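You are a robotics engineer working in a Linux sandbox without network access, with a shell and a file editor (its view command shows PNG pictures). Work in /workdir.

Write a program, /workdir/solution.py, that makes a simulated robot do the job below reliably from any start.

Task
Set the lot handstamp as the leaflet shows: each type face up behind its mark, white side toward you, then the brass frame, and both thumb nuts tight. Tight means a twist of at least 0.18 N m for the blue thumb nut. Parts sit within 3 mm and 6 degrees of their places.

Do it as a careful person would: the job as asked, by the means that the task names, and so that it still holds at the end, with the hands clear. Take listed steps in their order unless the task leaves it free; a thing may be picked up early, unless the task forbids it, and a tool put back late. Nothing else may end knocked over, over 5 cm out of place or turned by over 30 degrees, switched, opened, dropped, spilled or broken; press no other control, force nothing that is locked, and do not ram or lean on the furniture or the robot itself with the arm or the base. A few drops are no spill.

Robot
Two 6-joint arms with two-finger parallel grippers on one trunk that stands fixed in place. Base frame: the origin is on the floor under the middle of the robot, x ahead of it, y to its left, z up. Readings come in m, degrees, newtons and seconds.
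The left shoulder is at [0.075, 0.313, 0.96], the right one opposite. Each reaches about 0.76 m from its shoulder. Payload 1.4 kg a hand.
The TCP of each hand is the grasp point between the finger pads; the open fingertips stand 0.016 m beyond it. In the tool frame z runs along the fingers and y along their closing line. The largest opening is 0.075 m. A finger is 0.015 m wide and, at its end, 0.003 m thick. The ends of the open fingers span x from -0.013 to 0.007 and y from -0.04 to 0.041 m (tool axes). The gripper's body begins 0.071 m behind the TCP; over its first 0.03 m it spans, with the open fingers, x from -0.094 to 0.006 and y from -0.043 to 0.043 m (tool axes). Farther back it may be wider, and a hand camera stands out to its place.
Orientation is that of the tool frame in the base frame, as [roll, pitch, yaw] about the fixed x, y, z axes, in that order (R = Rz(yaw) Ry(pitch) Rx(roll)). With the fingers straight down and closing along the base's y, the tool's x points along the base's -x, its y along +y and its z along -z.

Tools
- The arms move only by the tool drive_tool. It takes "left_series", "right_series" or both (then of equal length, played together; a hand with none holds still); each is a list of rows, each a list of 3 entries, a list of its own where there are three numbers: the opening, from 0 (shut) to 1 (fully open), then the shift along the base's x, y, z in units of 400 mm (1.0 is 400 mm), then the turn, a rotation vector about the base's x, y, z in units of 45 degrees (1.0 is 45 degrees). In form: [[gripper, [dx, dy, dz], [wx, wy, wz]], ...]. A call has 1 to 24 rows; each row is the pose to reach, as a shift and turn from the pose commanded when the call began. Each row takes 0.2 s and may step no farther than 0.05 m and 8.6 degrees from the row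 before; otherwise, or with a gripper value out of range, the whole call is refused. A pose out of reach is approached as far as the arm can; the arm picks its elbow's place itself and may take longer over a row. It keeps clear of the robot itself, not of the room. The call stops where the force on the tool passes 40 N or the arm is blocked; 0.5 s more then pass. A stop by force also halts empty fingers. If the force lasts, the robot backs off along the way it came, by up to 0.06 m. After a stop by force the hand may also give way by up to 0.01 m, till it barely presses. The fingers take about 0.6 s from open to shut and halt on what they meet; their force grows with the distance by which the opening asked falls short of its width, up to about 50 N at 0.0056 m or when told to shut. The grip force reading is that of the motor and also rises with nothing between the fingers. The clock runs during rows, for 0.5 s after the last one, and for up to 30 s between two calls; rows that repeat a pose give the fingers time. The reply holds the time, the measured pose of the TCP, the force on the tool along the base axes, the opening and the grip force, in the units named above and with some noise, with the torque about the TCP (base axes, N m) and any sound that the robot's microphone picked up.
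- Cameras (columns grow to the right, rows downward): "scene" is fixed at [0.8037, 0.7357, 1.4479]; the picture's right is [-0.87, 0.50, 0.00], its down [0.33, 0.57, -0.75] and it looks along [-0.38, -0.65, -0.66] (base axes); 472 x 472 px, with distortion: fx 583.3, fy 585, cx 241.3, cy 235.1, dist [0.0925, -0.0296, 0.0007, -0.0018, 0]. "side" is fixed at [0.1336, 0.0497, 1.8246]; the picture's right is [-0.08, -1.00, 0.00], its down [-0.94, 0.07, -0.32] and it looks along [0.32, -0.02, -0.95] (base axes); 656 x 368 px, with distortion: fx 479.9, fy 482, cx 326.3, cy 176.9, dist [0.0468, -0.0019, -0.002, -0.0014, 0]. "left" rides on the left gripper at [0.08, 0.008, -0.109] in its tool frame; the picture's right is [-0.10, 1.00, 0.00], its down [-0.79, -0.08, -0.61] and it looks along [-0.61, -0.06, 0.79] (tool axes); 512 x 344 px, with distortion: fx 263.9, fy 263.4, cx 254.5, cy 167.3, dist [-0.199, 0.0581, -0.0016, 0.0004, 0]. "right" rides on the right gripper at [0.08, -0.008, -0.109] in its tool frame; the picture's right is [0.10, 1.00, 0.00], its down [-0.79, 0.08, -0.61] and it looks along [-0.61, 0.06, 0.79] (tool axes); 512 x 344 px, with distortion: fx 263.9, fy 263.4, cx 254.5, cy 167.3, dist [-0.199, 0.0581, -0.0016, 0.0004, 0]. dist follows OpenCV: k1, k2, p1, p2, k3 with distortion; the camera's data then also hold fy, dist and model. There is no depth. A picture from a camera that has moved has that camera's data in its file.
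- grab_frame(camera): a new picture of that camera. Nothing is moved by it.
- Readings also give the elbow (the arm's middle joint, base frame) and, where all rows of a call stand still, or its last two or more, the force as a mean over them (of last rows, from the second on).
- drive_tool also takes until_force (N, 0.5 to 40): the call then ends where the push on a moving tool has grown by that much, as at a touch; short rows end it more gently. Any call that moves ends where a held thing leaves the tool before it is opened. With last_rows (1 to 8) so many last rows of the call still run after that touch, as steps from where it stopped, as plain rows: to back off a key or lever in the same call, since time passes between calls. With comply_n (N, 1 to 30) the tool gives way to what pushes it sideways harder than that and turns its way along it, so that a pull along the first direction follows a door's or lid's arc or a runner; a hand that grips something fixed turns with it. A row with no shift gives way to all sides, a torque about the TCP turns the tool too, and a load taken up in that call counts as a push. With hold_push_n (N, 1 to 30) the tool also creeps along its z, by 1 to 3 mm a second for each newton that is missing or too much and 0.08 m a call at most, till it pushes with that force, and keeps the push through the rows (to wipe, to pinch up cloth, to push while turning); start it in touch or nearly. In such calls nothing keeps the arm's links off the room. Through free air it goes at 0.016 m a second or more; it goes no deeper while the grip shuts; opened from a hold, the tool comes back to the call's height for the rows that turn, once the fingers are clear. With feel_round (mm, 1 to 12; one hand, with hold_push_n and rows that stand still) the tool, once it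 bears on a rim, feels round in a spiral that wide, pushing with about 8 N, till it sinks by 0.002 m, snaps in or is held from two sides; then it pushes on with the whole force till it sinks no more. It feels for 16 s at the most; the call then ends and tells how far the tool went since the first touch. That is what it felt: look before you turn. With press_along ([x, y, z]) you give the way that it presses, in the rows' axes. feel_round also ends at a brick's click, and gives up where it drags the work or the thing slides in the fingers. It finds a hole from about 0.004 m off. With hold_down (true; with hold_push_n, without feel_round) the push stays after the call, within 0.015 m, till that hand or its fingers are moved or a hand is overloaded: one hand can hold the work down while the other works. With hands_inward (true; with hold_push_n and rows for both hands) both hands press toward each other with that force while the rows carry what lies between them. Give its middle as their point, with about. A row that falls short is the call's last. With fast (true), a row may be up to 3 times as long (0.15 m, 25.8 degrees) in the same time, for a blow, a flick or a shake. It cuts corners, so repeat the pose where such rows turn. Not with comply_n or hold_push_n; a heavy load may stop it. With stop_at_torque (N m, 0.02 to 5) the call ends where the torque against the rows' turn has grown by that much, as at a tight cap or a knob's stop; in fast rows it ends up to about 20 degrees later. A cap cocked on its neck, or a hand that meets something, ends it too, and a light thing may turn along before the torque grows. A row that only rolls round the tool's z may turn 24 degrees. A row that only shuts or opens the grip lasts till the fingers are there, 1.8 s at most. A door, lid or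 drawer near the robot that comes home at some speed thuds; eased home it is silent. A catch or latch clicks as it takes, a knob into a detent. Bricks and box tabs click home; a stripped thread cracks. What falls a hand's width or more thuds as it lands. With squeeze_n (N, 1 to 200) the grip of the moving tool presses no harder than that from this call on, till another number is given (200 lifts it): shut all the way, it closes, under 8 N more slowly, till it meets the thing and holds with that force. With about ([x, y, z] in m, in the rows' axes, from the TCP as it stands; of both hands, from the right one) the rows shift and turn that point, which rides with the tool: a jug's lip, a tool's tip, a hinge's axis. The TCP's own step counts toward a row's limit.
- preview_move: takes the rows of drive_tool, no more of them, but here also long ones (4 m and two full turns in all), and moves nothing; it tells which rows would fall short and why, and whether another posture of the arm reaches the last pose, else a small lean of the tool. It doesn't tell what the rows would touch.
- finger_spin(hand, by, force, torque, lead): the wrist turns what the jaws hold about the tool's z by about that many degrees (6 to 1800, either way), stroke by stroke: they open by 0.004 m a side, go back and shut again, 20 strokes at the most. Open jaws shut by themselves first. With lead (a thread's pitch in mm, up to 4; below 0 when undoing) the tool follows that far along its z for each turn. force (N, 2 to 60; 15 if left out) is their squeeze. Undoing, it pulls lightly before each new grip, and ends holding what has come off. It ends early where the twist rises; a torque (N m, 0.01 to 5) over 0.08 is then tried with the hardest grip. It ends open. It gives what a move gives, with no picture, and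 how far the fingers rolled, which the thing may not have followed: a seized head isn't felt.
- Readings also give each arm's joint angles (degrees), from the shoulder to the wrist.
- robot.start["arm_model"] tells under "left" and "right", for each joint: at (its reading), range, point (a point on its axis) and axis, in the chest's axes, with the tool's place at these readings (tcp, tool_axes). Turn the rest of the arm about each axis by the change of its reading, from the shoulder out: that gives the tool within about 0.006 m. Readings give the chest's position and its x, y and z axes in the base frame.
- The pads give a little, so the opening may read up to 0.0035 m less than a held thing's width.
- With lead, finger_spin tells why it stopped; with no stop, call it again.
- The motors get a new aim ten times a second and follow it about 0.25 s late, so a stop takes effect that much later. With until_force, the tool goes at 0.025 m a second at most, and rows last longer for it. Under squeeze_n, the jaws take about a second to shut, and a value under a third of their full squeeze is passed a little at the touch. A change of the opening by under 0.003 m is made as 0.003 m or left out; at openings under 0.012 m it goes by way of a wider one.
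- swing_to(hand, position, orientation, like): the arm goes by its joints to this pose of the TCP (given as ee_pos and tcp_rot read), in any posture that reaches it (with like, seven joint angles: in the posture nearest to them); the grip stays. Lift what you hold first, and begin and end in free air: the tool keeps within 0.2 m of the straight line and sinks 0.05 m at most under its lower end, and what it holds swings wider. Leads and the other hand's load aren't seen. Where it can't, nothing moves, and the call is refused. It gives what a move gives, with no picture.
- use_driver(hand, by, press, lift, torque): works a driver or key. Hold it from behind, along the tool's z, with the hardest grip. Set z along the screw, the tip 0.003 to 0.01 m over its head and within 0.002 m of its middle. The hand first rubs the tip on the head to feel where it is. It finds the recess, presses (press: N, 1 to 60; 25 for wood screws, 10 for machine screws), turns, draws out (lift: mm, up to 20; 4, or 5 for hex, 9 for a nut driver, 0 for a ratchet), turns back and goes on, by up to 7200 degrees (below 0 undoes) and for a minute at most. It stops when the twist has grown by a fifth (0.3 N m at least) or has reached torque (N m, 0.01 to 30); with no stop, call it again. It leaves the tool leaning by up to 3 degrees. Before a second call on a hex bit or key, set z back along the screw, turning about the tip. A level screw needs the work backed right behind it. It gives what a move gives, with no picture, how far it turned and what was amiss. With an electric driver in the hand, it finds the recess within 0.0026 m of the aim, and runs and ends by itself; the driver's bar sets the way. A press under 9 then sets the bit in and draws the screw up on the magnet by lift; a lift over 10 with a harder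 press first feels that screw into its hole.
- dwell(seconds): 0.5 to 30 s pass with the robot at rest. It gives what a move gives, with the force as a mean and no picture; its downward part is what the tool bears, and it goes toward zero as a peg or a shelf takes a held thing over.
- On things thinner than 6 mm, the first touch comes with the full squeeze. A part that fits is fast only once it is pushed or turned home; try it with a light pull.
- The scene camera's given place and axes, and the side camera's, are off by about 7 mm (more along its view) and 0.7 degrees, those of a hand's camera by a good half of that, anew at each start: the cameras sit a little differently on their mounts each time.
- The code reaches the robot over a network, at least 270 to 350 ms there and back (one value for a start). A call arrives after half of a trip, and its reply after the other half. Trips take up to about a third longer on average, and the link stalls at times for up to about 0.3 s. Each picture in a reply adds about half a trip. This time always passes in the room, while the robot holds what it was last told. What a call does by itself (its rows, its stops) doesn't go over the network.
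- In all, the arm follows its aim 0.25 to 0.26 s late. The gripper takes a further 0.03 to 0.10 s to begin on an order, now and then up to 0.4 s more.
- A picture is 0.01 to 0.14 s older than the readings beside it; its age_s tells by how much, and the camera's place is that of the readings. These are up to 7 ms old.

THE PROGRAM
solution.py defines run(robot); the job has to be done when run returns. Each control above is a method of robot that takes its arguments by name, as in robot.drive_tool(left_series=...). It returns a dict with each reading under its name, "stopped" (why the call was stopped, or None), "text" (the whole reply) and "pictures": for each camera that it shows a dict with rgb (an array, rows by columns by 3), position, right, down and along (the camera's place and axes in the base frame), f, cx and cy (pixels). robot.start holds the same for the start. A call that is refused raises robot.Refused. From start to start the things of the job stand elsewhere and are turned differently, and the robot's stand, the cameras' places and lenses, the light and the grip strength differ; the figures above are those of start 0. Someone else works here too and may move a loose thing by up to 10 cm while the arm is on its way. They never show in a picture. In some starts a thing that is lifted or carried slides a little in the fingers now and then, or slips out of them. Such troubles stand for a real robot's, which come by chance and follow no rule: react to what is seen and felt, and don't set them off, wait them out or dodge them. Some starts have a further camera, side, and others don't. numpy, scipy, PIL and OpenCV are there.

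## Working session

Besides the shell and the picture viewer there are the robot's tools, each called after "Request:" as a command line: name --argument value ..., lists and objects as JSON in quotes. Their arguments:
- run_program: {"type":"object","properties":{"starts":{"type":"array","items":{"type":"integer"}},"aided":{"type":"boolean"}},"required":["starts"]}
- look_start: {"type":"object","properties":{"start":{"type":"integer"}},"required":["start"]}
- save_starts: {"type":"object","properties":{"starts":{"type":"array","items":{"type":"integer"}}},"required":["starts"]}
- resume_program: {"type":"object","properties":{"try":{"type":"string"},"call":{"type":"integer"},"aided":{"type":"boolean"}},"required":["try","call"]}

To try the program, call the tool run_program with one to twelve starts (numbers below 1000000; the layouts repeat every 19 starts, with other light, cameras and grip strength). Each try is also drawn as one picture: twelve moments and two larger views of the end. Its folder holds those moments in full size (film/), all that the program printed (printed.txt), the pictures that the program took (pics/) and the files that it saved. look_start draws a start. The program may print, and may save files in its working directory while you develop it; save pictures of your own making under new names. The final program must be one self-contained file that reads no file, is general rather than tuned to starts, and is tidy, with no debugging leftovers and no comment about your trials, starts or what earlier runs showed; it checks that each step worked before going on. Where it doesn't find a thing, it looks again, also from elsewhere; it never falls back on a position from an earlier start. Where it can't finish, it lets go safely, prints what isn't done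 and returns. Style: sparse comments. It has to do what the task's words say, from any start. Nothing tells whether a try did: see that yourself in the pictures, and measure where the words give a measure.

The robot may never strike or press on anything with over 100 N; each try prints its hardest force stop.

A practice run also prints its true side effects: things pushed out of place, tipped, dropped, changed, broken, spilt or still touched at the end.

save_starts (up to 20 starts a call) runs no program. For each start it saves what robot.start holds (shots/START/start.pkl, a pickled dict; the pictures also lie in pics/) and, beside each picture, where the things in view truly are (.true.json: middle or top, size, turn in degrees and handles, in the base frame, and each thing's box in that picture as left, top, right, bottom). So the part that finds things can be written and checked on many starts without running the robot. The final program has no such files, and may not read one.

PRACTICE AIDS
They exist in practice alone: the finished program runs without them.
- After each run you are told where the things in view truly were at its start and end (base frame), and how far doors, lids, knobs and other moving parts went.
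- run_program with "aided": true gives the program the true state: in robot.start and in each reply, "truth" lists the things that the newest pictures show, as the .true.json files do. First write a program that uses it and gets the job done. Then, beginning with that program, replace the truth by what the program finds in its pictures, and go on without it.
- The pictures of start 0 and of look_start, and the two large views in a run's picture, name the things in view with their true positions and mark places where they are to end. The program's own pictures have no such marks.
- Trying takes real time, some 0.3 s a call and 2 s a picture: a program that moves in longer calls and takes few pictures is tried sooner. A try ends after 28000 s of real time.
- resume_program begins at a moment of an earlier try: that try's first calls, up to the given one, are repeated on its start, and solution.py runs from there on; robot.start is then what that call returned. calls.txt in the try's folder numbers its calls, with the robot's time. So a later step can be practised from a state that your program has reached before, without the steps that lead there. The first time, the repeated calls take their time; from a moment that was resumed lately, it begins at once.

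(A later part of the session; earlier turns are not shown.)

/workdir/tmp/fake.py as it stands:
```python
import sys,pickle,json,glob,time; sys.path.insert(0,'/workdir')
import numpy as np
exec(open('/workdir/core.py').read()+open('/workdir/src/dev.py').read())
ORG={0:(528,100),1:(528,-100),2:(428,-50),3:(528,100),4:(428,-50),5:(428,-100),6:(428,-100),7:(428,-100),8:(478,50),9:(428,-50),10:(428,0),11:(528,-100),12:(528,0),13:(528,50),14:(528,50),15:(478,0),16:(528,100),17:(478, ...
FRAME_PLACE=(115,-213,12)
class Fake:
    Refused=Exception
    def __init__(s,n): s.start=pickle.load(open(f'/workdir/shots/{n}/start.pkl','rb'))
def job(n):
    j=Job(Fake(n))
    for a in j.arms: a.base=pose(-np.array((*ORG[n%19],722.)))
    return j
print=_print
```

```bash
cd /workdir && cat src/b_model.py
```

```text
# ------------------------------------------------------------------- model

LINE = 'LOT47293'
PITCH, TYPE_WIDTH, SLOT_END = 14.2, 13.8, 56.8
SLOT_FLOOR, BLOCK_TOP, STUD_TOP, STUD_Y = 16.0, 25.0, 43.0, 94.0
TYPE_TOP, FACE, FRAME_THICK, NUT_THICK = 33.5, 34.7, 8.0, 13.0
TABLE = -12.0
RACKS = [(-45, 1), (17, 1), (-45, -1)]
RACK_PLACES = np.array([(x, side * y) for x, side in RACKS for y in (173, 217, 261, 305)], float)
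LEVELS = (0, TABLE, 12, SLOT_FLOOR, BLOCK_TOP, BLOCK_TOP + FRAME_THICK)
NUT, FRAME, UNREAD = 'thumb nut', 'brass frame', 'type ?'

# Strokes of the type faces, as (y, x) pairs.
GLYPHS = {
    'L': [[(-4.3, 5.6), (-4.3, -5.8), (4.1, -5.8)]],
    'O': [[(-2.2, 5.8), (2.2, 5.8), (4.3, 3.5), (4.3, -3.5), (2.2, -5.8), (-2.2, -5.8), (-4.3, -3.5),
           (-4.3, 3.5), (-2.2, 5.8)]],
    'T': [[(-4.1, 5.8), (4.1, 5.8)], [(0, 5.8), (0, -5.6)]],
    'E': [[(4.1, 5.8), (-4.3, 5.8), (-4.3, -5.8), (4.1, -5.8)], [(-4.3, 0.2), (1.8, 0.2)]],
    'F': [[(4.1, 5.8), (-4.3, 5.8), (-4.3, -5.6)], [(-4.3, 0.2), (1.8, 0.2)]],
    '1': [[(-3.1, 3.1), (0, 5.8), (0, -5.8)], [(-3.2, -5.8), (3.2, -5.8)]],
    '2': [[(-4.3, 3.5), (-2.2, 5.8), (2.2, 5.8), (4.3, 3.5), (4.3, 1.5), (-4.3, -5.8), (4.1, -5.8)]],
    '3': [[(-4.1, 5.8), (4.3, 5.8), (-0.4, 0.9), (2.4, 0.7), (4.3, -1.3), (4.3, -3.5), (2.2, -5.8), (-4.1, -5.8)]],
    '4': [[(2.2, -5.6), (2.2, 5.8), (-4.3, -2.2), (4.2, -2.2)]],
    '5': [[(4.1, 5.8), (-4.3, 5.8), (-4.3, 0.9), (2.2, 0.9), (4.3, -1.2), (4.3, -3.5), (2.2, -5.8), (-4.1, -5.8)]],
    '7': [[(-4.1, 5.8), (4.3, 5.8), (-1.7, -5.6)]],
    '9': [[(4.3, -0.6), (-2.2, -0.6), (-4.3, 1.4), (-4.3, 3.5), (-2.2, 5.8), (2.2, 5.8), (4.3, 3.5), (4.3, -2.3),
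           (1.8, -5.8), (-2.6, -5.8)]],
}

# Rough colours of upward faces and of flanks.
COLOURS = {
    'table': [(200, 175, 100), (200, 175, 100)], 'board': [(175, 167, 142), (135, 120, 85)],
    'type': [(36, 38, 42), (28, 30, 33)], 'label': [(200, 200, 195), (200, 200, 195)],
    'red': [(200, 70, 45), (150, 45, 30)], 'metal': [(150, 155, 162), (125, 120, 95)],
    'wood': [(135, 100, 72), (115, 84, 55)], 'rail': [(160, 128, 95), (115, 88, 62)],
    'cradle': [(68, 76, 86), (25, 27, 30)], 'paper': [(215, 215, 212), (200, 202, 198)],
    'brass': [(140, 108, 22), (125, 85, 12)], 'nut': [(32, 64, 150), (26, 53, 125)],
    'hole': [(12, 24, 60), (12, 24, 60)], 'unsure': [(85, 92, 100), (85, 92, 100)],
}
MATERIALS = list(COLOURS)
TABLE_TOP, UNSURE, METAL, BLACK, RED, BRASS = map(MATERIALS.index, ('table', 'unsure', 'metal', 'type', 'red', 'brass'))
LOG_COLOURS = np.log(np.array(list(COLOURS.values()), float))
CORNERS = np.array(list(itertools.product((-1, 1), repeat=3)), float)
BOX_EDGES = np.array([(i, j) for i in range(8) for j in range(i) if bin(i ^ j).count('1') == 1])


def box(xs, ys, zs, material='unsure', T=np.eye(4)):
    """A box from its spans; a single number stands for a span of plus and minus that."""
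    spans = np.array([(-s, s) if np.isscalar(s) else s for s in (xs, ys, zs)], float)
    return T @ pose(spans.mean(1)), np.abs(np.diff(spans)[:, 0]) / 2, MATERIALS.index(material)


def prism(radius, sides, zs, material, place=(0, 0, 0)):
    return [box(radius, radius * np.tan(np.pi / sides), zs, material, yawed(place, a))
            for a in np.arange(0, 180, 360 / sides)]


class Boxes:
    def __init__(self, boxes):
        self.T, self.half, self.material = (np.array(column) for column in zip(*boxes))

    def __len__(self):
        return len(self.T)

    def placed(self, T):
        return list(zip(T @ self.T, self.half, self.material))

    def around(self, point, reach):
        """The boxes near a point, and those that are large."""
        near = norm(np.maximum(np.abs(self.origins(point)) - self.half, 0), axis=1) < reach
        keep = near | (self.half.max(1) > 130)
        return Boxes(zip(self.T[keep], self.half[keep], self.material[keep]))

    def local(self, vectors):
        axes = self.T[:, :3, :3].transpose(1, 0, 2).reshape(3, -1).astype(np.float32)
        return (vectors.astype(np.float32) @ axes).reshape(len(vectors), len(self), 3)

    def origins(self, point):
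        return np.einsum('mji,mj->mi', self.T[:, :3, :3], point - self.T[:, :3, 3]).astype(np.float32)

    def cast(self, origin, rays):
        """Range, box and outward normal of what each ray meets first."""
        d = self.local(rays)
        rate = 1 / np.where(np.abs(d) < 1e-9, np.float32(1e-9), d)
        middle, reach = -self.origins(origin) * rate, np.abs(rate) * self.half.astype(np.float32)
        lo, hi = middle - reach, middle + reach
        enter = np.maximum(np.maximum(lo[..., 0], lo[..., 1]), lo[..., 2])
        leave = np.minimum(np.minimum(hi[..., 0], hi[..., 1]), hi[..., 2])
        enter = np.where((enter <= leave) & (enter > 0), enter, np.inf)
        each, first = np.arange(len(rays)), enter.argmin(1)
        axis = lo[each, first].argmax(1)
        return enter[each, first], first, -self.T[first, :3, axis] * np.sign(d[each, first, axis])[:, None]

    def distance(self, points):
        """Signed distance from each point to the nearest box."""
        d = np.abs(self.local(points) + self.origins(np.zeros(3))) - self.half.astype(np.float32)
        deepest = np.maximum(np.maximum(d[..., 0], d[..., 1]), d[..., 2])
        d = np.maximum(d, 0) ** 2
        return (np.sqrt(d[..., 0] + d[..., 1] + d[..., 2]) + np.minimum(deepest, 0)).min(1)

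    def tops(self, points):
        """Height of the highest of these upright boxes under or over each point."""
        inside = (np.abs(self.local(points) + self.origins(np.zeros(3))) < self.half)[..., :2].all(-1)
        return np.where(inside, self.T[:, 2, 3] + self.half[:, 2], -np.inf).max(1)

    def skin(self, spacing):
        """Points on the outside, their outward normals as long as their areas, and their materials."""
        rows = []
        for T, half, material in zip(self.T, self.half, self.material):
            counts = np.ceil(2 * half / spacing)
            axes = [(2 * np.arange(n) + 1 - n) * h / n for n, h in zip(counts, half)]
            for k, s in itertools.product(range(3), (-1, 1)):
                points = carried(T, np.array(list(itertools.product(*axes[:k], [s * half[k]], *axes[k + 1:]))))
                normal = s * T[:3, k] * np.prod(np.delete(2 * half / counts, k))
                rows += [(*point, *normal, material) for point in points]
        rows = np.array(rows)
        rows = rows[self.distance(rows[:, :3] + 0.1 * unit(rows[:, 3:6])) > 0.05]
        return rows[:, :3], rows[:, 3:6], rows[:, 6].astype(int)


class Body:
    """A rigid thing: how it looks, what it fills, and where it is believed to be."""

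    def __init__(self, name, kind, looks, solid, T, doubt):
        self.name, self.kind = name, kind
        self.looks, self.solid = Boxes(looks), Boxes(solid)
        self.T, self.doubt = T, doubt
        self.holder = None
        self.seated = self.sure = False
        self.print_edges = np.empty((0, 2, 3))

    def skin(self):
        return self.looks.skin(5 if self.kind == 'frame' else 2.5)

    def outline(self):
        """Points along the edges, in the body's own frame."""
        ends = carried(self.solid.T, self.solid.half[:, None] * CORNERS)[:, BOX_EDGES].reshape(-1, 2, 3)
        points = np.vstack([np.linspace(a, b, int(norm(b - a) / 10) + 2) for a, b in ends])
        return points[np.unique(np.round(points / 4), axis=0, return_index=True)[1]]

    @property
    def middle(self):
        return carried(self.T, self.outline).mean(0)

    @property
    def standing_type(self):
        return self.kind == 'type' and self.T[2, 2] > 0.9

    def poses_alike(self):
        step = {'type': 360, 'frame': 180, 'nut': 30}[self.kind]
        return self.T @ np.array([yawed((0, 0, 0), yaw) for yaw in range(0, 360, step)])

    def attitudes(self):
        """The ways it may lie, as poses over a point of the ground under its middle."""
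        turns = [90 * X, -90 * X, 99.3 * Y, -99.3 * Y] if self.kind == 'type' else [0 * X]
        for R in (turn(vector * DEG) for vector in turns):
            points = self.outline @ R.T
            yield pose(-np.r_[(points.min(0) + points.max(0))[:2] / 2, points[:, 2].min()], R)


def make_board():
    looks = [box((-200, 500), (-340, 800), (-50, TABLE), 'table'),
             box((-75.5, 207), 329, (TABLE, 0), 'board')]
    for s in (-1, 1):
        looks += [box(33.4, (s * 113.2, s * 120.8), (0, 10), 'cradle'),
                  box((85.5, 143.5), (s * 80 - 218, s * 80 - 208), (0, 12), 'rail')]
        looks += [box((k * 26, k * 33.4), (s * 83.3, s * 113.2), (0, 10), 'cradle') for k in (-1, 1)]
        looks += [box((x + s * 12.7, x + s * 17.8), (k * 158, k * 320), (0, 3), 'rail') for x, k in RACKS]
    carton = box((25, 400), (368, 800), (TABLE, 185))
    return Body('board', 'fixed', looks, looks + [carton], pose(), spread(0.01, 0.002))


def make_leaflet():
    sheet = box((0, 3), (-92, 328.5), (0, 297), 'paper', pose((66.5, 0, 2), turn(Y * 15 * DEG)))
    looks = [sheet, box((71.5, 200), (-92, 328.5), (0, 4)), box((65.5, 70.5), (-92, 328.5), (0, 0.7))]
    return Body('leaflet', 'fixed', looks, [sheet, box((110, 205), (-92, 328.5), (0, 170))],
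                pose(), spread((0.7, 0.7, 0.3), 0.15))


def make_block():
    top = (SLOT_FLOOR, BLOCK_TOP - 0.2)
    solid = [box(24.5, 111.5, (0, SLOT_FLOOR), 'wood')]
    looks = [box((-22.8, -12.4), 57, (top[1], BLOCK_TOP), 'paper')]
    for s in (-1, 1):
        solid += [box((s * 12.4, s * 24), 110.4, top, 'metal'),
                  box(12.4, (s * 56.8, s * 110.4), top, 'metal')]
        solid += prism(2.6, 8, (top[1], STUD_TOP), 'unsure', (0, s * STUD_Y, 0))
        looks += [box((s * 12.38, s * 12.4), 56.8, top, 'wood'), box(12.4, (s * 56.78, s * 56.8), top, 'wood')]
    return Body('block', 'fixed', solid + looks, solid, pose(), spread((0.5, 0.5, 0.05), (0.02, 0.02, 0.2)))


def make_type(glyph, T):
    foot = box(12, 6.9, (0, 9), 'type')
    looks = [foot, box(8, 6.9, (9, TYPE_TOP), 'type'), box((-8.15, -8), 6.1, (17.7, 32.4), 'label')]
    if glyph not in GLYPHS:
        looks.append(box(7, 5.4, (TYPE_TOP, 35.3)))
    for stroke in GLYPHS.get(glyph, []):
        for (y0, x0), (y1, x1) in zip(stroke, stroke[1:]):
            looks.append(box((-0.7, np.hypot(x1 - x0, y1 - y0) + 0.7), 0.9, (TYPE_TOP, 35.3), 'red',
                             yawed((x0, y0, 0), np.arctan2(y1 - y0, x1 - x0) / DEG)))
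    solid = [foot, box(8, 6.9, (9, TYPE_TOP)), box(7, 5.4, (TYPE_TOP, 35.5))]
    doubt = spread((1.5, 1.5, 0.1), (0.2, 0.2, 3)) if T[2, 2] > 0.9 else spread((1.5, 1.5, 0.7), 3)
    return Body('type ' + glyph, 'type', looks, solid, T, doubt)


def make_frame(T):
    solid = []
    for s in (-1, 1):
        solid += [box((s * 9, s * 20), 110.4, (0, FRAME_THICK), 'brass'),
                  box(9, (s * 57.3, s * 110.4), (0, FRAME_THICK), 'brass')]
    if T[2, 2] < 0:
        T = T @ pose(FRAME_THICK * Z, turn(Y * np.pi))
    T = T @ yawed((0, 0, 0), 180 * (T[1, 1] < 0))
    return Body(FRAME, 'frame', solid, solid, T, spread((2, 2, 0.05), (0.1, 0.05, 1.5)))


def make_nut(T):
    solid = prism(13, 12, (3, NUT_THICK), 'nut') + prism(6, 8, (0, 3), 'unsure')
    looks = solid + prism(2.7, 8, (12, NUT_THICK + 0.02), 'hole')
    return Body(NUT, 'nut', looks, solid, T, spread((2, 2, 0.15), (0.3, 0.3, 5)))


# A finger's outline in the tool frame: x, thickness outward from its pad, z.
FINGER_OUTLINES = np.array([
    [(6.1, 24.8, -53.7), (5.9, 7.5, -11.5), (5.6, 2.9, 16.3), (4.2, 0.7, 17.6), (-7.3, 0, 14.5),
     (-44, 1.7, -28.2)],
    [(5.8, 23.1, -49.1), (5.6, 7.5, -11.4), (5.5, 2.6, 16.3), (4.6, 0.1, 16.5), (-8.1, -0.2, 13.8),
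     (-43.9, 1.5, -28.4)]])
# Sections across a finger: z, least x, thickness.
FINGER_SECTIONS = np.array([(16, -6.5, 2.7), (-12, -30, 7.5), (-29, -44, 14.5), (-54, -66, 25),
                            (-71, -80, 25)], float)


def finger_points(opening, levels, spacing):
    points = []
    for z in levels:
        back, thick = (np.interp(-z, -FINGER_SECTIONS[:, 0], FINGER_SECTIONS[:, k]) for k in (1, 2))
        for x in np.linspace(back, 6, int(np.ceil((6 - back) / spacing)) + 1):
            points += [(x, s * (opening / 2 + t), z) for s in (-1, 1) for t in (0, thick)]
    return np.array(points)


@functools.cache
def hand_balls(opening):
    """Centres and radii of balls that cover the hand, with more to spare farther from the tips."""
    tips = finger_points(opening, (16, 12, 8, 4, 0, -5, -10), 5)
    roots = finger_points(opening, (-18, -29, -42, -56), 14)
    palm = np.array(list(itertools.product(np.linspace(-84, -2, 5), np.linspace(-36, 36, 4), (-81, -95))))
    stalk = np.linspace((0, 0, -125), (80, 0, -112), 5)
    wrist = np.linspace((-44, 0, -125), (-44, 0, -240), 5)
    parts = (tips, 0), (roots, 3), (palm, 14), (stalk, 24), (wrist, 44)
    return np.vstack([p for p, _ in parts]), np.concatenate([np.full(len(p), r) for p, r in parts])
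```

```bash
cd /workdir && sed -n 148,166p runs/052_start181/trace.txt | cut -c1-200; cat tmp/mm.py; cat tmp/relook.py
```

```text
   DROP brass frame [-29.3 -3.6 85.7 | -1.2 -1.4 0.2]
dropped
checkpoint c140 call 140
  clear_hand
     send 3 [-27.7 -5.7 108.6 | 0.8 -3.3 -90.2] F[0.7, -0.1, -0.7] M[-0.03, 0.02, 0.02] o0.0 f41
done clear_hand clock 788 cpu 0
  view_from [-27.2  -4.9   0. ] 130
    k132 l t792 0.75 [-2.6 -0.9 1.1 | 0.0 0.0 -0.4] block:82/320  
checkpoint c145 call 145
  view_from [-27.2  -4.9  15. ] 90
    k133 l t794 0.73 [-0.0 -0.3 0.9 | -0.1 -0.1 0.0] block:81/319  
   askew brass frame[-45.5 -7.8 7.2 | -0.5 -19.2 -0.7] TRUE [-47.  -8.  11.] y0 t19
   stock +brass frame[-45.5 -7.8 7.2 | -0.5 -19.2 -0.7]
  view_from [-46.8  -7.7  11. ] 110
    k134 l t800 0.78 [1.1 1.5 -0.1 | 0.0 0.0 0.2] block:75/266  
   askew brass frame[-45.3 -7.9 7.0 | -0.4 -18.7 -0.5]! TRUE [-47.  -8.  11.] y0 t19
   stock -brass frame[-45.6 -8.8 5.6 | 0.8 -19.1 -0.1] +brass frame[-45.3 -7.9 7.0 | -0.4 -18.7 -0.5]!
>> Trouble: no way to take the brass frame
  clear_hand
import sys,cv2,numpy as np
# mm.py out cols scale rot files...
out,cols,sc,rot=sys.argv[1],int(sys.argv[2]),float(sys.argv[3]),int(sys.argv[4])
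ims=[]
for f in sys.argv[5:]:
    im=cv2.imread(f)
    if rot: im=im[::-1,::-1]
    im=cv2.resize(im,None,fx=sc,fy=sc,interpolation=cv2.INTER_CUBIC)
    cv2.putText(im,f.split('/')[-1],(5,18),0,0.55,(0,255,255),1)
    ims.append(im)
H=max(i.shape[0] for i in ims);W=max(i.shape[1] for i in ims)
rows=(len(ims)+cols-1)//cols
M=np.zeros((H*rows,W*cols,3),np.uint8)
for j,im in enumerate(ims): M[(j//cols)*H:(j//cols)*H+im.shape[0],(j%cols)*W:(j%cols)*W+im.shape[1]]=im
cv2.imwrite(out,M)
exec(open('/workdir/tmp/fake.py').read())
class StubArm:
    held=None
    def __init__(s,p): s.p=p; s.mount=p['mount']; s.side=p['side']; s.opening=p['opening']; s.tint=p['tint']; s.tool=p['tool']; s.extra=0; s.grip=s.anchor=s.taken=p['grip']
    def picture(s):
        v=View(s.p['pic'],s.tool@s.mount); v.hide_hand(s.tool,s.opening); return v
    def camera_doubt(s): return s.p['doubt']+s.extra*spread(4,1)+1e-9*np.eye(6)
    def distrust(s): s.extra+=1
    def learn(s,T,d): s.tool=T@inv(s.mount)
    def carry(s): pass
def load(f):
    p=pickle.load(open(f,'rb')); j=Job.__new__(Job); j.rng=np.random.default_rng(0); j.found={}; j.last_seen={}; j.line=[]; j.frame=None; j.bodies=[]; arm=StubArm(p)
    for name,T,doubt,held,seated in p['bodies']:
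        b={'board':make_board,'block':make_block,'leaflet':make_leaflet}[name]() if name in('board','block','leaflet') else make_type(name[-1],T) if name.startswith('type') else make_nut(T) if name==NUT else make_frame(T)
        b.T,b.doubt,b.seated,b.sure=T,doubt,seated,True
        if held: b.holder=arm; arm.held=b
        j.bodies.append(b)
    j.board,j.block,j.leaflet=j.bodies[:3]; j.block.print_edges=p['marks']
    return j,arm,p
if __name__=='__main__':
    for f in sys.argv[1:]:
        j,arm,p=load(f+'.pkl')
        try: j.look(arm)
        except Unseen: pass
        print(f,'%.2f'%j.share,s6(gap(arm.tool,p['tool'])),' '.join('%s:%d/%d'%(b.name.split()[-1],100*x[1],x[0]) for b,x in j.found.items()))
```

```bash
cd /workdir && python tmp/mm.py tmp/v.png 2 0.75 0 runs/052_start181/k133.jpg runs/052_start181/k134.jpg && cat src/c_vision2.py && cat src/d_arm.py
```

```text
# ----------------------------------------------------------------- finding

def camera_pose(picture):
    axes = np.transpose([picture[k] for k in ('right', 'down', 'along')])
    return pose(np.array(picture['position']) * 1000, Rotation.from_matrix(axes).as_matrix())


def red_spots(view, distance, most):
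    """Pixels of the small red patches that may be type faces about that far away."""
    r, g, b = np.moveaxis(np.log(view.smooth + 10), -1, 0)
    scale = view.focal[0] / distance
    red = cv2.GaussianBlur(r - g - 0.35 * np.maximum(g - b, 0), (0, 0), max(3 * scale, 1))
    size = int(12 * scale) * 2 + 1
    rise = cv2.morphologyEx(red, cv2.MORPH_TOPHAT, np.ones((2 * size + 1,) * 2))
    peak = (rise >= cv2.dilate(rise, np.ones((size, size)))) & (rise > 0.1) & (view.hidden == 0)
    rows, columns = np.nonzero(peak & (red > np.median(red) + 0.08))
    return np.c_[columns, rows][np.argsort(-rise[rows, columns])[:most]].astype(float)


def find_board(view, level=750):
    """How many rack places a picture shows filled, and the work frame that this gives."""
    pixels = red_spots(view, (view.place[2] - level) / max(-view.T[2, 2], 0.4), 50)
    if len(pixels) < 4:
        return 0, None
    spots = (view.on_level(pixels, level) - view.place)[:, :2] @ (1, 1j)
    places = RACK_PLACES @ (1, 1j)
    a, b = np.nonzero(np.triu(np.abs(places - places[:, None]) > 80))
    scale = (spots - spots[:, None])[..., None] / (places[b] - places[a])
    i, k, pair = np.nonzero((np.abs(np.abs(scale) - 1) < 0.15) & (np.abs(np.angle(scale)) < 30 * DEG))
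    if not len(i):
        return 0, None
    guesses = spots[i, None] + scale[i, k, pair][:, None] * (places - places[a[pair], None])
    misses = np.abs(guesses[..., None] - spots)
    best = np.maximum(1 - (misses.min(2) / 14) ** 2, 0).sum(1).argmax()
    filled = misses[best].min(1) < 10
    scale, middle = np.polyfit(places[filled], spots[misses[best].argmin(1)[filled]], 1)
    origin = view.place + np.array([middle.real, middle.imag, level - view.place[2]]) / abs(scale) - FACE * Z
    both_sides = np.ptp(RACK_PLACES[filled, 1]) > 300
    return filled.sum() * (1 if both_sides else 0.6), yawed(origin, np.angle(scale) / DEG)


def camera_guesses(view, doubt, marks, most=8):
    """Camera poses that put some expected type faces onto red patches."""
    expected, spots, guesses = view.T, red_spots(view, 250, 20), []
    marks = marks[view.shows(marks, -60)]
    if not len(spots) or not len(marks):
        return []
    uv = view.project(marks)
    rates = []
    for step in np.diag([0.1] * 3 + [1e-3] * 3):
        view.T = nudged(expected, step)
        rates.append((view.project(marks) - uv) / step.sum())
    view.T, J = expected, np.stack(rates, -1)
    for first in itertools.product(range(len(marks)), range(len(spots))):
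        step, C, merit, pair, free = np.zeros(6), doubt, 0, first, np.ones((len(marks), len(spots)), bool)
        while True:
            miss = spots - (uv + J @ step)[:, None]
            S = inv(J @ C @ np.swapaxes(J, 1, 2) + 9 * np.eye(2))
            surprise = np.where(free, np.einsum('mni,mij,mnj->mn', miss, S, miss), np.inf)
            m, n = pair or np.unravel_index(surprise.argmin(), surprise.shape)
            if surprise[m, n] > 14:
                break
            gain = C @ J[m].T @ S[m]
            step, C, merit = step + gain @ miss[m, n], C - gain @ J[m] @ C, merit + 14 - surprise[m, n]
            pair, free[m], free[:, n] = None, False, False
        if merit:
            guesses.append((-round(merit, 1), len(guesses), nudged(expected, step)))
    return [T for _, _, T in sorted({g[0]: g for g in guesses}.values())[:most]]


def board_tint(view, bodies):
    """The logarithms of the lit board's colour in a camera."""
    scene = Boxes([b for body in bodies for b in body.looks.placed(body.T)])
    rows, columns = (8 * index for index in np.nonzero(view.hidden[::8, ::8] == 0))
    reach, first, normal = scene.cast(view.place, view.rays(np.c_[columns, rows]))
    on_board = np.isfinite(reach) & (scene.material[first] == MATERIALS.index('board')) & (normal[:, 2] > 0.7)
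    logs = np.log(view.smooth[rows[on_board], columns[on_board]] + 10)
    return np.median(logs[logs.mean(1) >= np.median(logs.mean(1))], 0)


def paints(view, tint):
    """How much each pixel looks like each material of the parts, from -1 to 1."""
    r, g, b = np.moveaxis(np.log(view.smooth + 10) - tint, -1, 0)
    level = (r + g + b) / 3
    around = cv2.morphologyEx(level, cv2.MORPH_CLOSE, np.ones((61, 61)))
    red = (r - g - 0.35 * np.maximum(g - b, 0) - 0.25) / 0.15
    blue, brass = (b - g - 0.42) / 0.15, (g - b - 0.5) / 0.1
    no_shadow = (cv2.GaussianBlur(b - r, (0, 0), 1.5) + 0.03) / 0.12
    black = np.minimum.reduce([(-0.9 - level) / 0.3, (around - level - 0.5) / 0.2, -blue, no_shadow, np.ones_like(r)])
    white = np.minimum((level + 1.1) / 0.3, (b - g - 0.03) / 0.06)
    maps = {'type': black, 'label': white, 'red': red, 'unsure': np.maximum(red, black / 2), 'nut': blue,
            'hole': blue, 'brass': brass}
    return np.clip([maps.get(material, 0 * r) for material in MATERIALS], -1, 1)


def likeness(view, paint, body, poses):
    """For each pose, the pixels that speak for a body there less those against, and all that it covers."""
    points, normals, materials = body.skin
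    placed = carried(poses, points)
    sight = view.place - placed
    facing = (normals @ np.swapaxes(poses[:, :3, :3], 1, 2) * sight).sum(-1)
    pixels = np.maximum(facing, 0) / norm(sight, axis=-1) ** 3 * view.focal[0] ** 2 * view.shows(placed, 1)
    uv = np.clip(np.round(view.project(placed)).astype(int), 0, np.array(paint.shape[:0:-1]) - 1)
    return (pixels * paint[materials, uv[..., 1], uv[..., 0]]).sum(1), pixels.sum(1)


def fit_shape(view, paint, body, seeds, attitude, sizes, rng):
    """Seeks the pose `seed @ attitude` that is most like the picture, by steps in the seed's own axes."""
    poses = np.array(seeds)
    for shrink in (1, 1, 0.6, 0.35, 0.2, 0.1, 0):
        support, covered = likeness(view, paint, body, poses @ attitude)
        k = support.argmax()
        steps = np.vstack([np.zeros(6), rng.normal(0, shrink, (60, 6)) * sizes])
        poses = poses[k] @ np.array([nudged(np.eye(4), step) for step in steps])
    return support[k], support[k] / (covered[k] + 1), poses[0] @ attitude


def patches(mask, least):
    """The middle pixels of a mask's patches, the largest first."""
    joined = cv2.morphologyEx(mask.astype(np.uint8), cv2.MORPH_CLOSE, np.ones((3, 3)))
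    stats = cv2.connectedComponentsWithStats(joined)[2][1:]
    return [s[:2] + (s[2:4] - 1) / 2 for s in sorted(stats, key=lambda s: -s[4]) if s[4] >= least]


def face_grid(half):
    return 0.4 * np.moveaxis(np.mgrid[-half:half + 1, -half:half + 1, :1][..., 0], 0, -1)


@functools.cache
def face_patterns():
    """Pictures of all faces at all yaws, and for each yaw the window that the type's top fills."""
    faces = np.zeros((len(Face.YAWS), len(GLYPHS), 45, 45), np.float32)
    for (k, yaw), (g, strokes) in itertools.product(enumerate(Face.YAWS), enumerate(GLYPHS.values())):
        canvas = np.zeros((225, 225), np.uint8)
        lines = [np.round(s @ turn(Z * yaw * DEG)[:2, :2] * 200 + 1792).astype(np.int32) for s in strokes]
        cv2.polylines(canvas, lines, False, 255, 25, shift=4)
        faces[k, g] = cv2.resize(canvas, (45, 45), interpolation=cv2.INTER_AREA)
    windows = [(np.abs(face_grid(22) @ turn(Z * yaw * DEG)) < (7.7, 6.5, 1)).all(-1).ravel() for yaw in Face.YAWS]
    return faces, np.float32(windows)


class Face:
    """What the top of an upright type near a place reads as, its white side included."""

    YAWS = np.arange(0, 360, 4)
    NAMES = np.array(['type ' + glyph for glyph in GLYPHS])

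    def __init__(self, view, place):
        self.place = place
        red = view.sample(view.project(place + face_grid(32)), view.smooth[..., 0] - view.smooth[..., 1])
        light = cv2.GaussianBlur(cv2.dilate(red, cv2.getStructuringElement(cv2.MORPH_ELLIPSE, (13, 13))), (0, 0), 3)
        red = 100 * red / np.maximum(light, 0.4 * max(light[20:-20, 20:-20].max(), 5))
        shifts = np.lib.stride_tricks.sliding_window_view(red, (45, 45)).reshape(-1, 45 * 45).T
        blur = sum(np.exp(-0.5 * norm(view.project(place + face_grid(7) + z * Z) - view.project(place), axis=-1) ** 2)
                   for z in (-0.6, 0, 0.6))
        faces, windows = face_patterns()
        counts = windows.sum(1, keepdims=True)
        faces = cv2.filter2D(faces.reshape(-1, 45), -1, blur).reshape(len(faces), len(GLYPHS), -1)
        faces = unit(windows[:, None] * (faces - faces @ (windows / counts)[..., None]))
        sizes = np.sqrt(np.maximum(windows @ shifts ** 2 - (windows @ shifts) ** 2 / counts, 1))
        self.maps = np.tensordot(faces, shifts, 1) / sizes[:, None]
        self.fits = self.maps.max(2)
        self.fits += 0.05 * self.white_sides(view, self.best()[2][:3, 3])[:, None]
        self.name, self.fit, self.T = self.best()

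    def best(self, allowed=True):
        """The name, fit and pose of the type that fits best."""
        k, g = np.unravel_index(np.where(allowed, self.fits, -1).argmax(), self.fits.shape)
        foot = self.place + face_grid(10).reshape(-1, 3)[self.maps[k, g].argmax()] - FACE * Z
        return str(self.NAMES[g]), self.maps[k, g].max(), yawed(foot, self.YAWS[k])

    def like(self, name, T, degrees):
        return (self.NAMES == name) & (np.abs((self.YAWS - yaw_of(T) + 180) % 360 - 180) < degrees)[:, None]

    def lead(self, name, T):
        """By how much a type of a name, turned as in a pose, fits better than any other."""
        return self.fits[self.like(name, T, 9)].max(initial=0) - self.fits[~self.like(name, T, 40)].max()

    def white_sides(self, view, foot):
        """For each yaw, from -1 to 1, how well the flank toward the camera agrees with it."""
        turns = np.array([yawed(foot, yaw) for yaw in self.YAWS])
        flank = carried(turns, np.array(list(itertools.product([-8], range(-4, 5, 2), range(10, 31, 2))), float))
        shade = np.log(view.sample(view.project(flank)).mean(-1).clip(0) + 10).reshape(len(turns), 5, -1)
        contrast = np.percentile(shade[..., 5:], 70, (1, 2)) - np.percentile(shade[..., :3], 30, (1, 2))
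        facing = -turns[:, :3, 0] @ unit(view.place - foot - 25 * Z)
        white = np.clip((contrast - 0.6) / 0.3, -1, 1) * np.clip(5 * facing - 1, 0, 1) * view.shows(flank).all(1)
        return white - np.roll(white, len(white) // 2)
# -------------------------------------------------------------------- arms

JOINTS = [0, 1, 3, 4, 5, 6]
PLAY = np.array([0.45, 1.55, 1.1, 0.9, 0.7, 0.7]) * DEG
BACKLASH = 0.14 * DEG
STIFFNESS = np.array([80, 80, 80, 10, 10, 10]) * 1000.0
TREMBLE = PLAY * (1, 1, -1, 1, 1, 1)
DOWN = np.diag([-1.0, 1.0, -1.0])
FULL_OPENING = 75.0
WRIST = np.array([-44.0, 0, -166])
# The arm follows badly with its elbow straighter than this.
LEAST_BEND = 35 * DEG
MISHAPS = ('out of reach', 'a pose was out of reach'), ('leant on', 'the arm touched something')


class Arm:
    """One arm with its camera. Its joint offsets and its place are learnt from what it sees."""

    def __init__(self, robot, side):
        self.robot, self.side = robot, side
        self.mirror = 1 if side == 'left' else -1
        model = robot.start['arm_model'][side]
        chest = np.array(robot.start['chest position'])
        self.zero = np.radians(model['at'])[JOINTS]
        self.limits = np.radians(model['range'])[JOINTS].T
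        self.pivots = (np.array(model['point'])[JOINTS] + chest) * 1000
        self.axes = unit(np.array(model['axis'])[JOINTS])
        self.zero_pose = pose((np.array(model['tcp']) + chest) * 1000,
                              Rotation.from_matrix(np.transpose(model['tool_axes'])).as_matrix())
        self.base = pose()
        self.errors = np.zeros((3, 6))
        self.doubt = np.diag(np.r_[30, 30, 30, DEG * np.r_[0.4, 0.4, 2, 1, 1.2, 1.2, 4, 3, 3, 0, 3, 3, 3, 0, 0],
                                   np.full(6, BACKLASH)] ** 2)
        self.reading = self.zero
        self.held = self.way = self.tint = None
        # The held thing in the tool frame: as it was taken, after it has slid, and as last seen.
        self.taken = self.anchor = self.grip = None
        self.read(robot.start)
        self.aim, self.sag, self.burden = self.reading.copy(), np.zeros(6), 0
        self.asked = self.opening
        self.mount = self.told_mount = inv(self.forward(self.reading)[0]) @ camera_pose(robot.start['pictures'][side])

    def forward(self, q):
        """Tool poses in the base frame and their Jacobians."""
        shape = q.shape[:-1]
        R, t, pivots, axes = np.broadcast_to(np.eye(3), shape + (3, 3)), np.zeros(shape + (3,)), [], []
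        for i, (pivot, axis) in enumerate(zip(self.pivots, self.axes)):
            pivots.append(R @ pivot + t)
            axes.append(R @ axis)
            K, angle = skew(axis), (q[..., i] - self.zero[i])[..., None, None]
            R = R @ (np.eye(3) + np.sin(angle) * K + (1 - np.cos(angle)) * (K @ K))
            t = pivots[-1] - R @ pivot
        T = np.zeros(shape + (4, 4))
        T[..., :3, :3], T[..., :3, 3], T[..., 3, 3] = R, t, 1
        T = T @ self.zero_pose
        pivots, axes = np.stack(pivots, -2), np.stack(axes, -2)
        J = np.concatenate([np.cross(axes, T[..., None, :3, 3] - pivots), axes], -1)
        return T, np.swapaxes(J, -1, -2)

    def inverse(self, goals, q):
        """Joint angles for tool poses in the base frame, and how far they miss."""
        q = np.broadcast_to(q, goals.shape[:-2] + (6,)).copy()
        scale = np.array([1, 1, 1, 200, 200, 200])
        for _ in range(30):
            T, J = self.forward(q)
            miss, J = gap(goals, T) * scale, J * scale[:, None]
            if np.abs(miss).max() < 0.01:
                break
            Jt = np.swapaxes(J, -1, -2)
            step = solve(Jt @ J + 20 * np.eye(6), Jt @ miss[..., None])[..., 0]
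            q = np.clip(q + step / np.maximum(np.abs(step).max(-1, keepdims=True) / 0.5, 1), *self.limits)
        return q, norm(miss, axis=-1)

    def joints_for(self, goals):
        """True joint angles for tool poses in the work frame, and a measure of the room left to the arm's limits."""
        goals = inv(self.base) @ goals
        q = np.tile(np.array([0, 30, 95, 45, 90, 0]) * DEG, goals.shape[:-2] + (1,))
        out = carried(goals, WRIST[None])[..., 0, :] - self.pivots[0]
        heading = np.arctan2(out[..., 1], out[..., 0])
        facing = np.arctan2(-goals[..., 1, 0], -goals[..., 0, 0])
        q[..., 0] = -self.mirror * heading
        q[..., 5] = np.clip(self.mirror * ((facing - heading + np.pi) % (2 * np.pi) - np.pi), -2, 2)
        q, miss = self.inverse(goals, q)
        readings = q - self.error(q)
        to_limit = np.minimum(readings - self.limits[0], self.limits[1] - readings).min(-1)
        return q, np.where(miss < 0.5, np.minimum(2 * (readings[..., 2] - LEAST_BEND), 4 * to_limit) / DEG, -miss)

    def motor_rims(self, tool):
        """Points round the wrist motor, which stands out from the hand on the side away from the shoulder."""
        wrist = carried(tool, WRIST[None])[0]
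        out = unit(np.cross(tool[:3, 2], np.cross(Z, wrist - carried(self.base, self.pivots[:1])[0])))
        angles = np.arange(12)[:, None] * 30 * DEG
        rim = 33 * (np.cos(angles) * tool[:3, 2] + np.sin(angles) * np.cross(out, tool[:3, 2]))
        return np.vstack([wrist + far * out + rim for far in (45, 65, 85)])

    def tools_at(self, q):
        return self.base @ self.forward(q)[0]

    def weight_arms(self, q):
        """The lever of the hand's weight about each joint, in m."""
        return -self.forward(q)[1][..., 2, :] / 1000

    def error(self, q):
        """How far the true joint angles lie beyond their readings."""
        offsets, flex, slack = self.errors
        return offsets + flex * self.weight_arms(q) + slack

    @property
    def joints(self):
        return self.reading + self.error(self.reading + self.errors[0])

    @property
    def tool(self):
        return self.tools_at(self.joints)

    def read(self, reply):
        self.reply = reply
        T = pose(np.array(reply[self.side + '_ee_pos']) * 1000,
                 Rotation.from_euler('xyz', reply[self.side + '_tcp_rot'], degrees=True).as_matrix())
        reading = self.inverse(T, np.radians(reply[self.side + '_joint angles'])[JOINTS])[0]
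        moved, self.reading = np.abs(reading - self.reading), reading
        self.opening = reply[self.side + '_opening'] * 1000
        kept = np.r_[np.ones(18), np.exp(-moved / (0.5 * DEG))]
        self.errors[2] *= kept[18:]
        self.doubt = self.doubt * np.outer(kept, kept) + np.diag(
            np.r_[np.zeros(6), 1e-5 * (moved.mean() + 2 * moved), np.zeros(6), (1 - kept[18:] ** 2) * BACKLASH ** 2])
        self.carry()
        return reply

    def carry(self):
        if self.held:
            self.held.T = self.tool @ self.grip

    def sensitivity(self):
        """How the camera's pose changes with what is learnt."""
        T, J = self.forward(self.joints)
        tool = self.base @ T
        camera = tool @ self.mount
        J = lever(camera[:3, 3] - tool[:3, 3]) @ np.kron(np.eye(2), self.base[:3, :3]) @ J
        return np.hstack([lever(camera[:3, 3]), J, J * self.weight_arms(self.joints), J])

    def camera_doubt(self):
        H = self.sensitivity()
        return H @ self.doubt @ H.T + spread(0.15, 0.05)

    def distrust(self):
        self.doubt[6:12, 6:12] += DEG ** 2 * np.eye(6)

    def learn(self, camera, doubt):
        H, before = self.sensitivity(), self.camera_doubt()
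        gain = self.doubt @ H.T @ inv(before)
        for _ in range(2):
            step = gain @ gap(camera, self.tool @ self.mount)
            self.base = pose(step[:3], turn(step[3:6])) @ self.base
            self.errors += step[6:].reshape(3, 6)
        self.doubt = self.doubt - gain @ (before - doubt) @ gain.T

    def picture(self):
        """A picture taken at rest."""
        for _ in range(4):
            picture = self.robot.grab_frame(camera=self.side)['pictures'][self.side]
            if norm(gap(camera_pose(picture) @ inv(self.told_mount), self.forward(self.reading)[0])[:3]) < 2.2:
                break
            self.read(self.robot.dwell(seconds=0.5))
        view = View(picture, self.tool @ self.mount)
        view.hide_hand(self.tool, self.opening)
        return view

    def send(self, aims, openings, may_stop=False, **options):
        """Drives through these joint aims, and tells whether it got to their end."""
        openings = np.broadcast_to(openings, len(aims))
        for first in range(0, len(aims), 24):
            steps = gap(self.forward(aims[first:first + 24])[0], self.forward(self.aim)[0])
            rows = [[float(np.clip(o / FULL_OPENING, 0, 1)), (s[:3] / 400).tolist(), (s[3:] / DEG / 45).tolist()]
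                    for s, o in zip(steps, openings[first:])]
            self.read(self.robot.drive_tool(**{self.side + '_series': rows}, **options))
            self.aim, self.asked = aims[first:first + 24][-1], openings[first:first + 24][-1]
            stopped = self.reply['stopped'] or next((why for sign, why in MISHAPS if sign in self.reply['text']), None)
            if stopped:
                self.aim_anew()
                if not may_stop:
                    raise Trouble(stopped)
                return False
            if self.held and not may_stop and self.opening < self.way.width - 6:
                raise Trouble('the %s has slipped out of the fingers' % self.held.name)
        return True

    def aim_anew(self):
        """Sets the commanded pose, which a stop leaves unknown, to where the arm is."""
        self.sag = np.zeros(6)
        self.aim = self.reading + self.bias(self.reading)
        T = self.forward(self.aim)[0]
        with contextlib.suppress(self.robot.Refused):
            self.read(self.robot.swing_to(hand=self.side, position=(T[:3, 3] / 1000).tolist(),
                                          orientation=Rotation.from_matrix(T[:3, :3]).as_euler('xyz', True).tolist(),
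                                          like=np.insert(self.aim / DEG, 2, 0).tolist()))

    def follow(self, path, opening=None, **options):
        """Follows true joint angles, leading each joint by the lag of its friction."""
        path = path - self.error(path)
        lead = np.clip(self.aim - self.reading - self.bias(self.reading), -PLAY / 2, PLAY / 2)
        aims, last = [], self.reading
        for q in path:
            share = np.clip(np.abs(q - last) / (0.15 * DEG), 0, 1)
            lead = lead + share * (np.sign(q - last) * PLAY / 2 - lead)
            aims.append(q + lead)
            last = q
        aims = self.in_rows(np.array(aims) + self.bias(path))
        return self.send(aims, self.asked if opening is None else opening, **options)

    def bias(self, q, force=(0, 0, 0)):
        """How far the aims must lie beyond these joint angles to bear the load and push with a force."""
        force = (np.asarray(force, float) + Z * self.burden) @ self.base[:3, :3]
        return self.sag + (force[..., None, :] @ self.forward(q)[1][..., :3, :])[..., 0, :] / STIFFNESS

    def unload(self):
        """Leaves the weight of the held thing to what it rests on."""
        aim = self.aim - self.bias(self.reading)
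        self.burden = 0
        self.send(np.linspace(self.aim, aim + self.sag, 5)[1:], self.asked)

    def tremble(self, tools, forces=(0, 0, 0), strength=1.0, fade=8):
        """Goes through tool poses, one to a row, with a tremor that frees the joints of their friction."""
        forces = np.broadcast_to(forces, (len(tools), 3))
        rows = np.minimum(np.arange(len(tools) + fade + 1), len(tools) - 1)
        q = self.inverse(inv(self.base) @ np.array(tools), self.joints)[0]
        aims = (q - self.error(q) + self.bias(q, forces))[rows]
        sizes = np.r_[np.full(len(tools), strength), np.linspace(strength, 0.55, fade), 0]
        return self.send(aims + (sizes * (-1) ** np.arange(len(rows)))[:, None] * TREMBLE, self.asked)

    def poise(self, goal, within=0.6, tries=4):
        """Brings the tool to rest at a pose in free air, as closely as the readings can tell."""
        for _ in range(tries):
            self.tremble([goal] * 2, strength=1.3)
            miss = gap(goal, self.tool)
            self.sag += 0.5 * (self.inverse(inv(self.base) @ goal, self.joints)[0] - self.joints)
            self.sag = np.clip(self.sag, -DEG, DEG)
            if norm(miss[:3] * (1, 1, 0.5)) < within:
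                break
        return miss

    def in_rows(self, aims):
        rows = [self.aim]
        for aim in aims:
            fine = self.forward(np.linspace(rows[-1], aim, 9))[0]
            steps = gap(fine[1:], fine[:-1])
            n = 8 * max(norm(steps[:, :3], axis=1).max() / 45, norm(steps[:, 3:], axis=1).max() / (8 * DEG))
            rows += list(np.linspace(rows[-1], aim, int(n) + 2)[1:])
        return np.array(rows[1:])

    def way_along(self, path):
        """The way from the first joint angles to each, in mm; turns and swings of the joints count too."""
        tools = self.forward(path)[0]
        steps = gap(tools[1:], tools[:-1])
        sizes = norm(steps[:, :3], axis=1), 250 * norm(steps[:, 3:], axis=1), 380 * np.abs(np.diff(path, axis=0))[:, :4].max(1)
        return np.r_[0, np.cumsum(np.max(sizes, 0) + 1e-6)]

    def line(self, start, goal, pace, ease=True):
        """True joint angles along a straight move, about `pace` mm to a row."""
        step = gap(goal, start)
        n = int(self.way_along(self.inverse(inv(self.base) @ np.array([start, goal]), self.joints)[0])[1] / pace) + 1 + ease
        shares = np.arange(1, n + 1) / n
        if ease:
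            shares = np.sin(shares * np.pi / 2)
        return self.inverse(inv(self.base) @ np.array([nudged(start, step * s) for s in shares]), self.joints)[0]

    def paced(self, knots, pace=32):
        """True joint angles along a way through some knots, slow at both ends."""
        fine = np.vstack([np.linspace(a, b, 12, endpoint=False) for a, b in zip(knots, knots[1:])] + [knots[-1:]])
        way = self.way_along(fine)
        ends = np.minimum([0.3 * pace, 0.15 * pace, 0.7 * pace], way[-1] * np.array([0.25, 0.1, 0.3]))
        middle = way[-1] - ends[0] - ends[2]
        stops = np.r_[ends[0] + np.linspace(0, middle, int(middle / pace) + 2), way[-1] - ends[1], way[-1]]
        return np.transpose([np.interp(stops, way, joint) for joint in fine.T])

    def slide(self, goal, pace=20, **options):
        return self.follow(self.line(self.tool, goal, pace), **options)

    def settle(self, goal, within, tries=3):
        """Repeats small moves till the readings put the tool at the goal."""
        miss = 0
        for _ in range(tries):
            if miss > 3:
                self.tremble([goal] * 2, fade=4)
            else:
                self.slide(goal)
            miss = np.abs(gap(goal, self.tool)[:3]).max()
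            if miss < within:
                break
        if miss > 7:
            raise Trouble('something holds the %s hand back' % self.side)

    def aim_for(self, tool):
        q = self.joints_for(tool)[0]
        return q - self.error(q) + self.bias(q)

    def set_opening(self, opening, rows=2, **options):
        return self.send(np.tile(self.aim, (rows, 1)), opening, **options)
```

View /workdir/tmp/v.png

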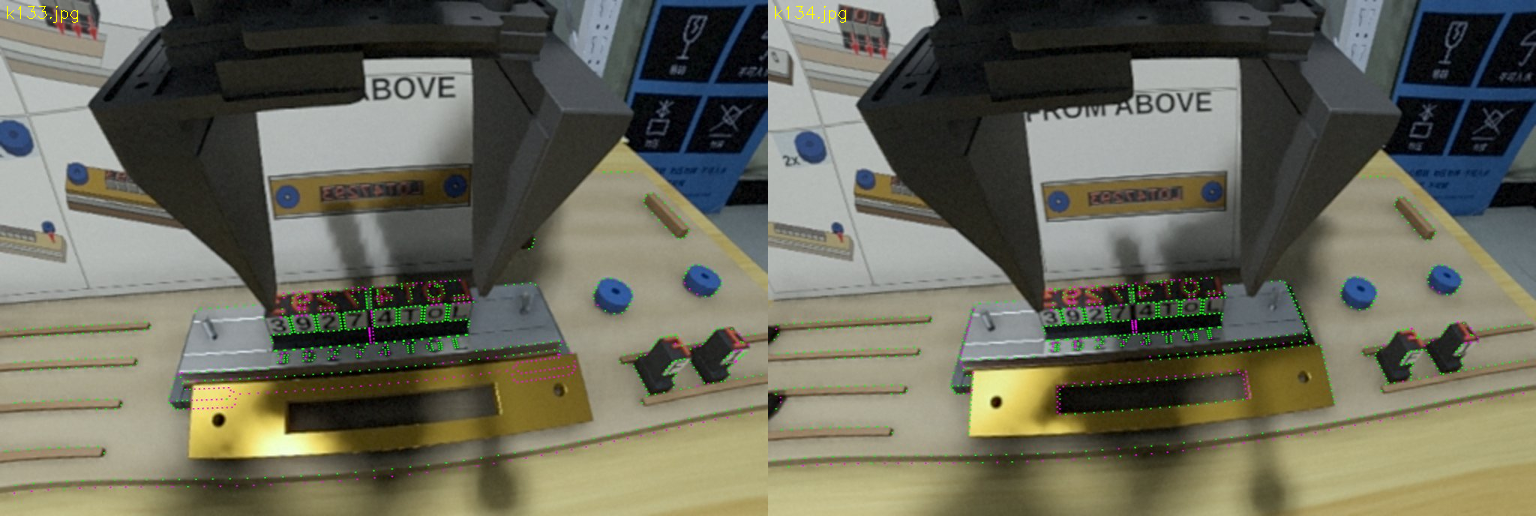

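```bash
cd /workdir && cat tmp/fake.py | head -60; ls runs/052_start181/*.ck | tr '\n' ' '; grep -n checkpoint runs/052_start181/trace.txt | tail -5; cat tmp/slips.py; python tmp/slips.py 2>&1 | tail -40
```

```text
import sys,pickle,json,glob,time; sys.path.insert(0,'/workdir')
import numpy as np
exec(open('/workdir/core.py').read()+open('/workdir/src/dev.py').read())
ORG={0:(528,100),1:(528,-100),2:(428,-50),3:(528,100),4:(428,-50),5:(428,-100),6:(428,-100),7:(428,-100),8:(478,50),9:(428,-50),10:(428,0),11:(528,-100),12:(528,0),13:(528,50),14:(528,50),15:(478,0),16:(528,100),17:(478,50),18:(478,50)}
FRAME_PLACE=(115,-213,12)
class Fake:
    Refused=Exception
    def __init__(s,n): s.start=pickle.load(open(f'/workdir/shots/{n}/start.pkl','rb'))
def job(n):
    j=Job(Fake(n))
    for a in j.arms: a.base=pose(-np.array((*ORG[n%19],722.)))
    return j
print=_print
runs/052_start181/c0.ck runs/052_start181/c140.ck runs/052_start181/c145.ck runs/052_start181/c174.ck runs/052_start181/c175.ck runs/052_start181/c27.ck runs/052_start181/c33.ck runs/052_start181/c75.ck runs/052_start181/c80.ck 80:checkpoint c80 call 80
150:checkpoint c140 call 140
156:checkpoint c145 call 145
206:checkpoint c174 call 174
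209:checkpoint c175 call 175
import glob,re,sys
n=0;tot=0
for f in sorted(glob.glob('runs/0[345]*/trace.txt')):
    s=open(f).read().split('\n'); last=None; picks=0; ev=[]; prev=''
    for i,l in enumerate(s):
        m=re.match(r'  pick (\w+) ([\w ?]+)\[',l)
        if m: last=m[2]; picks+=1
        if l.startswith('>> Trouble') and ('left the tool' in l or 'slipped' in l):
            at=next((x for x in s[i:i+4] if 'send' in x),'')
            ev.append('%s@%s'%(last,at.split('[')[1].split('|')[0] if at else ''))
    if picks>=8: n+=1; tot+=picks; 
    if ev: print(f[5:17],picks,ev)
print(n,tot)
039_start124 14 ['type 4@14.5 173.2 78.3 ']
048_start133 17 ['type T@-82.7 -210.9 72.9 ']
048_start134 19 ['brass frame@113.6 -218.4 158.4 ']
049_start166 25 ['type T@-70.2 -35.9 109.0 ', 'type 2@-43.8 223.0 80.6 ']
050_start181 9 ['brass frame@-27.2 -9.8 174.0 ']
050_start186 14 ['brass frame@12.3 -4.6 82.7 ', 'brass frame@23.4 11.7 122.2 ']
050_start188 13 ['thumb nut@13.7 -229.5 71.2 ']
052_start181 8 ['brass frame@133.2 -212.6 103.2 ']
38 585
```

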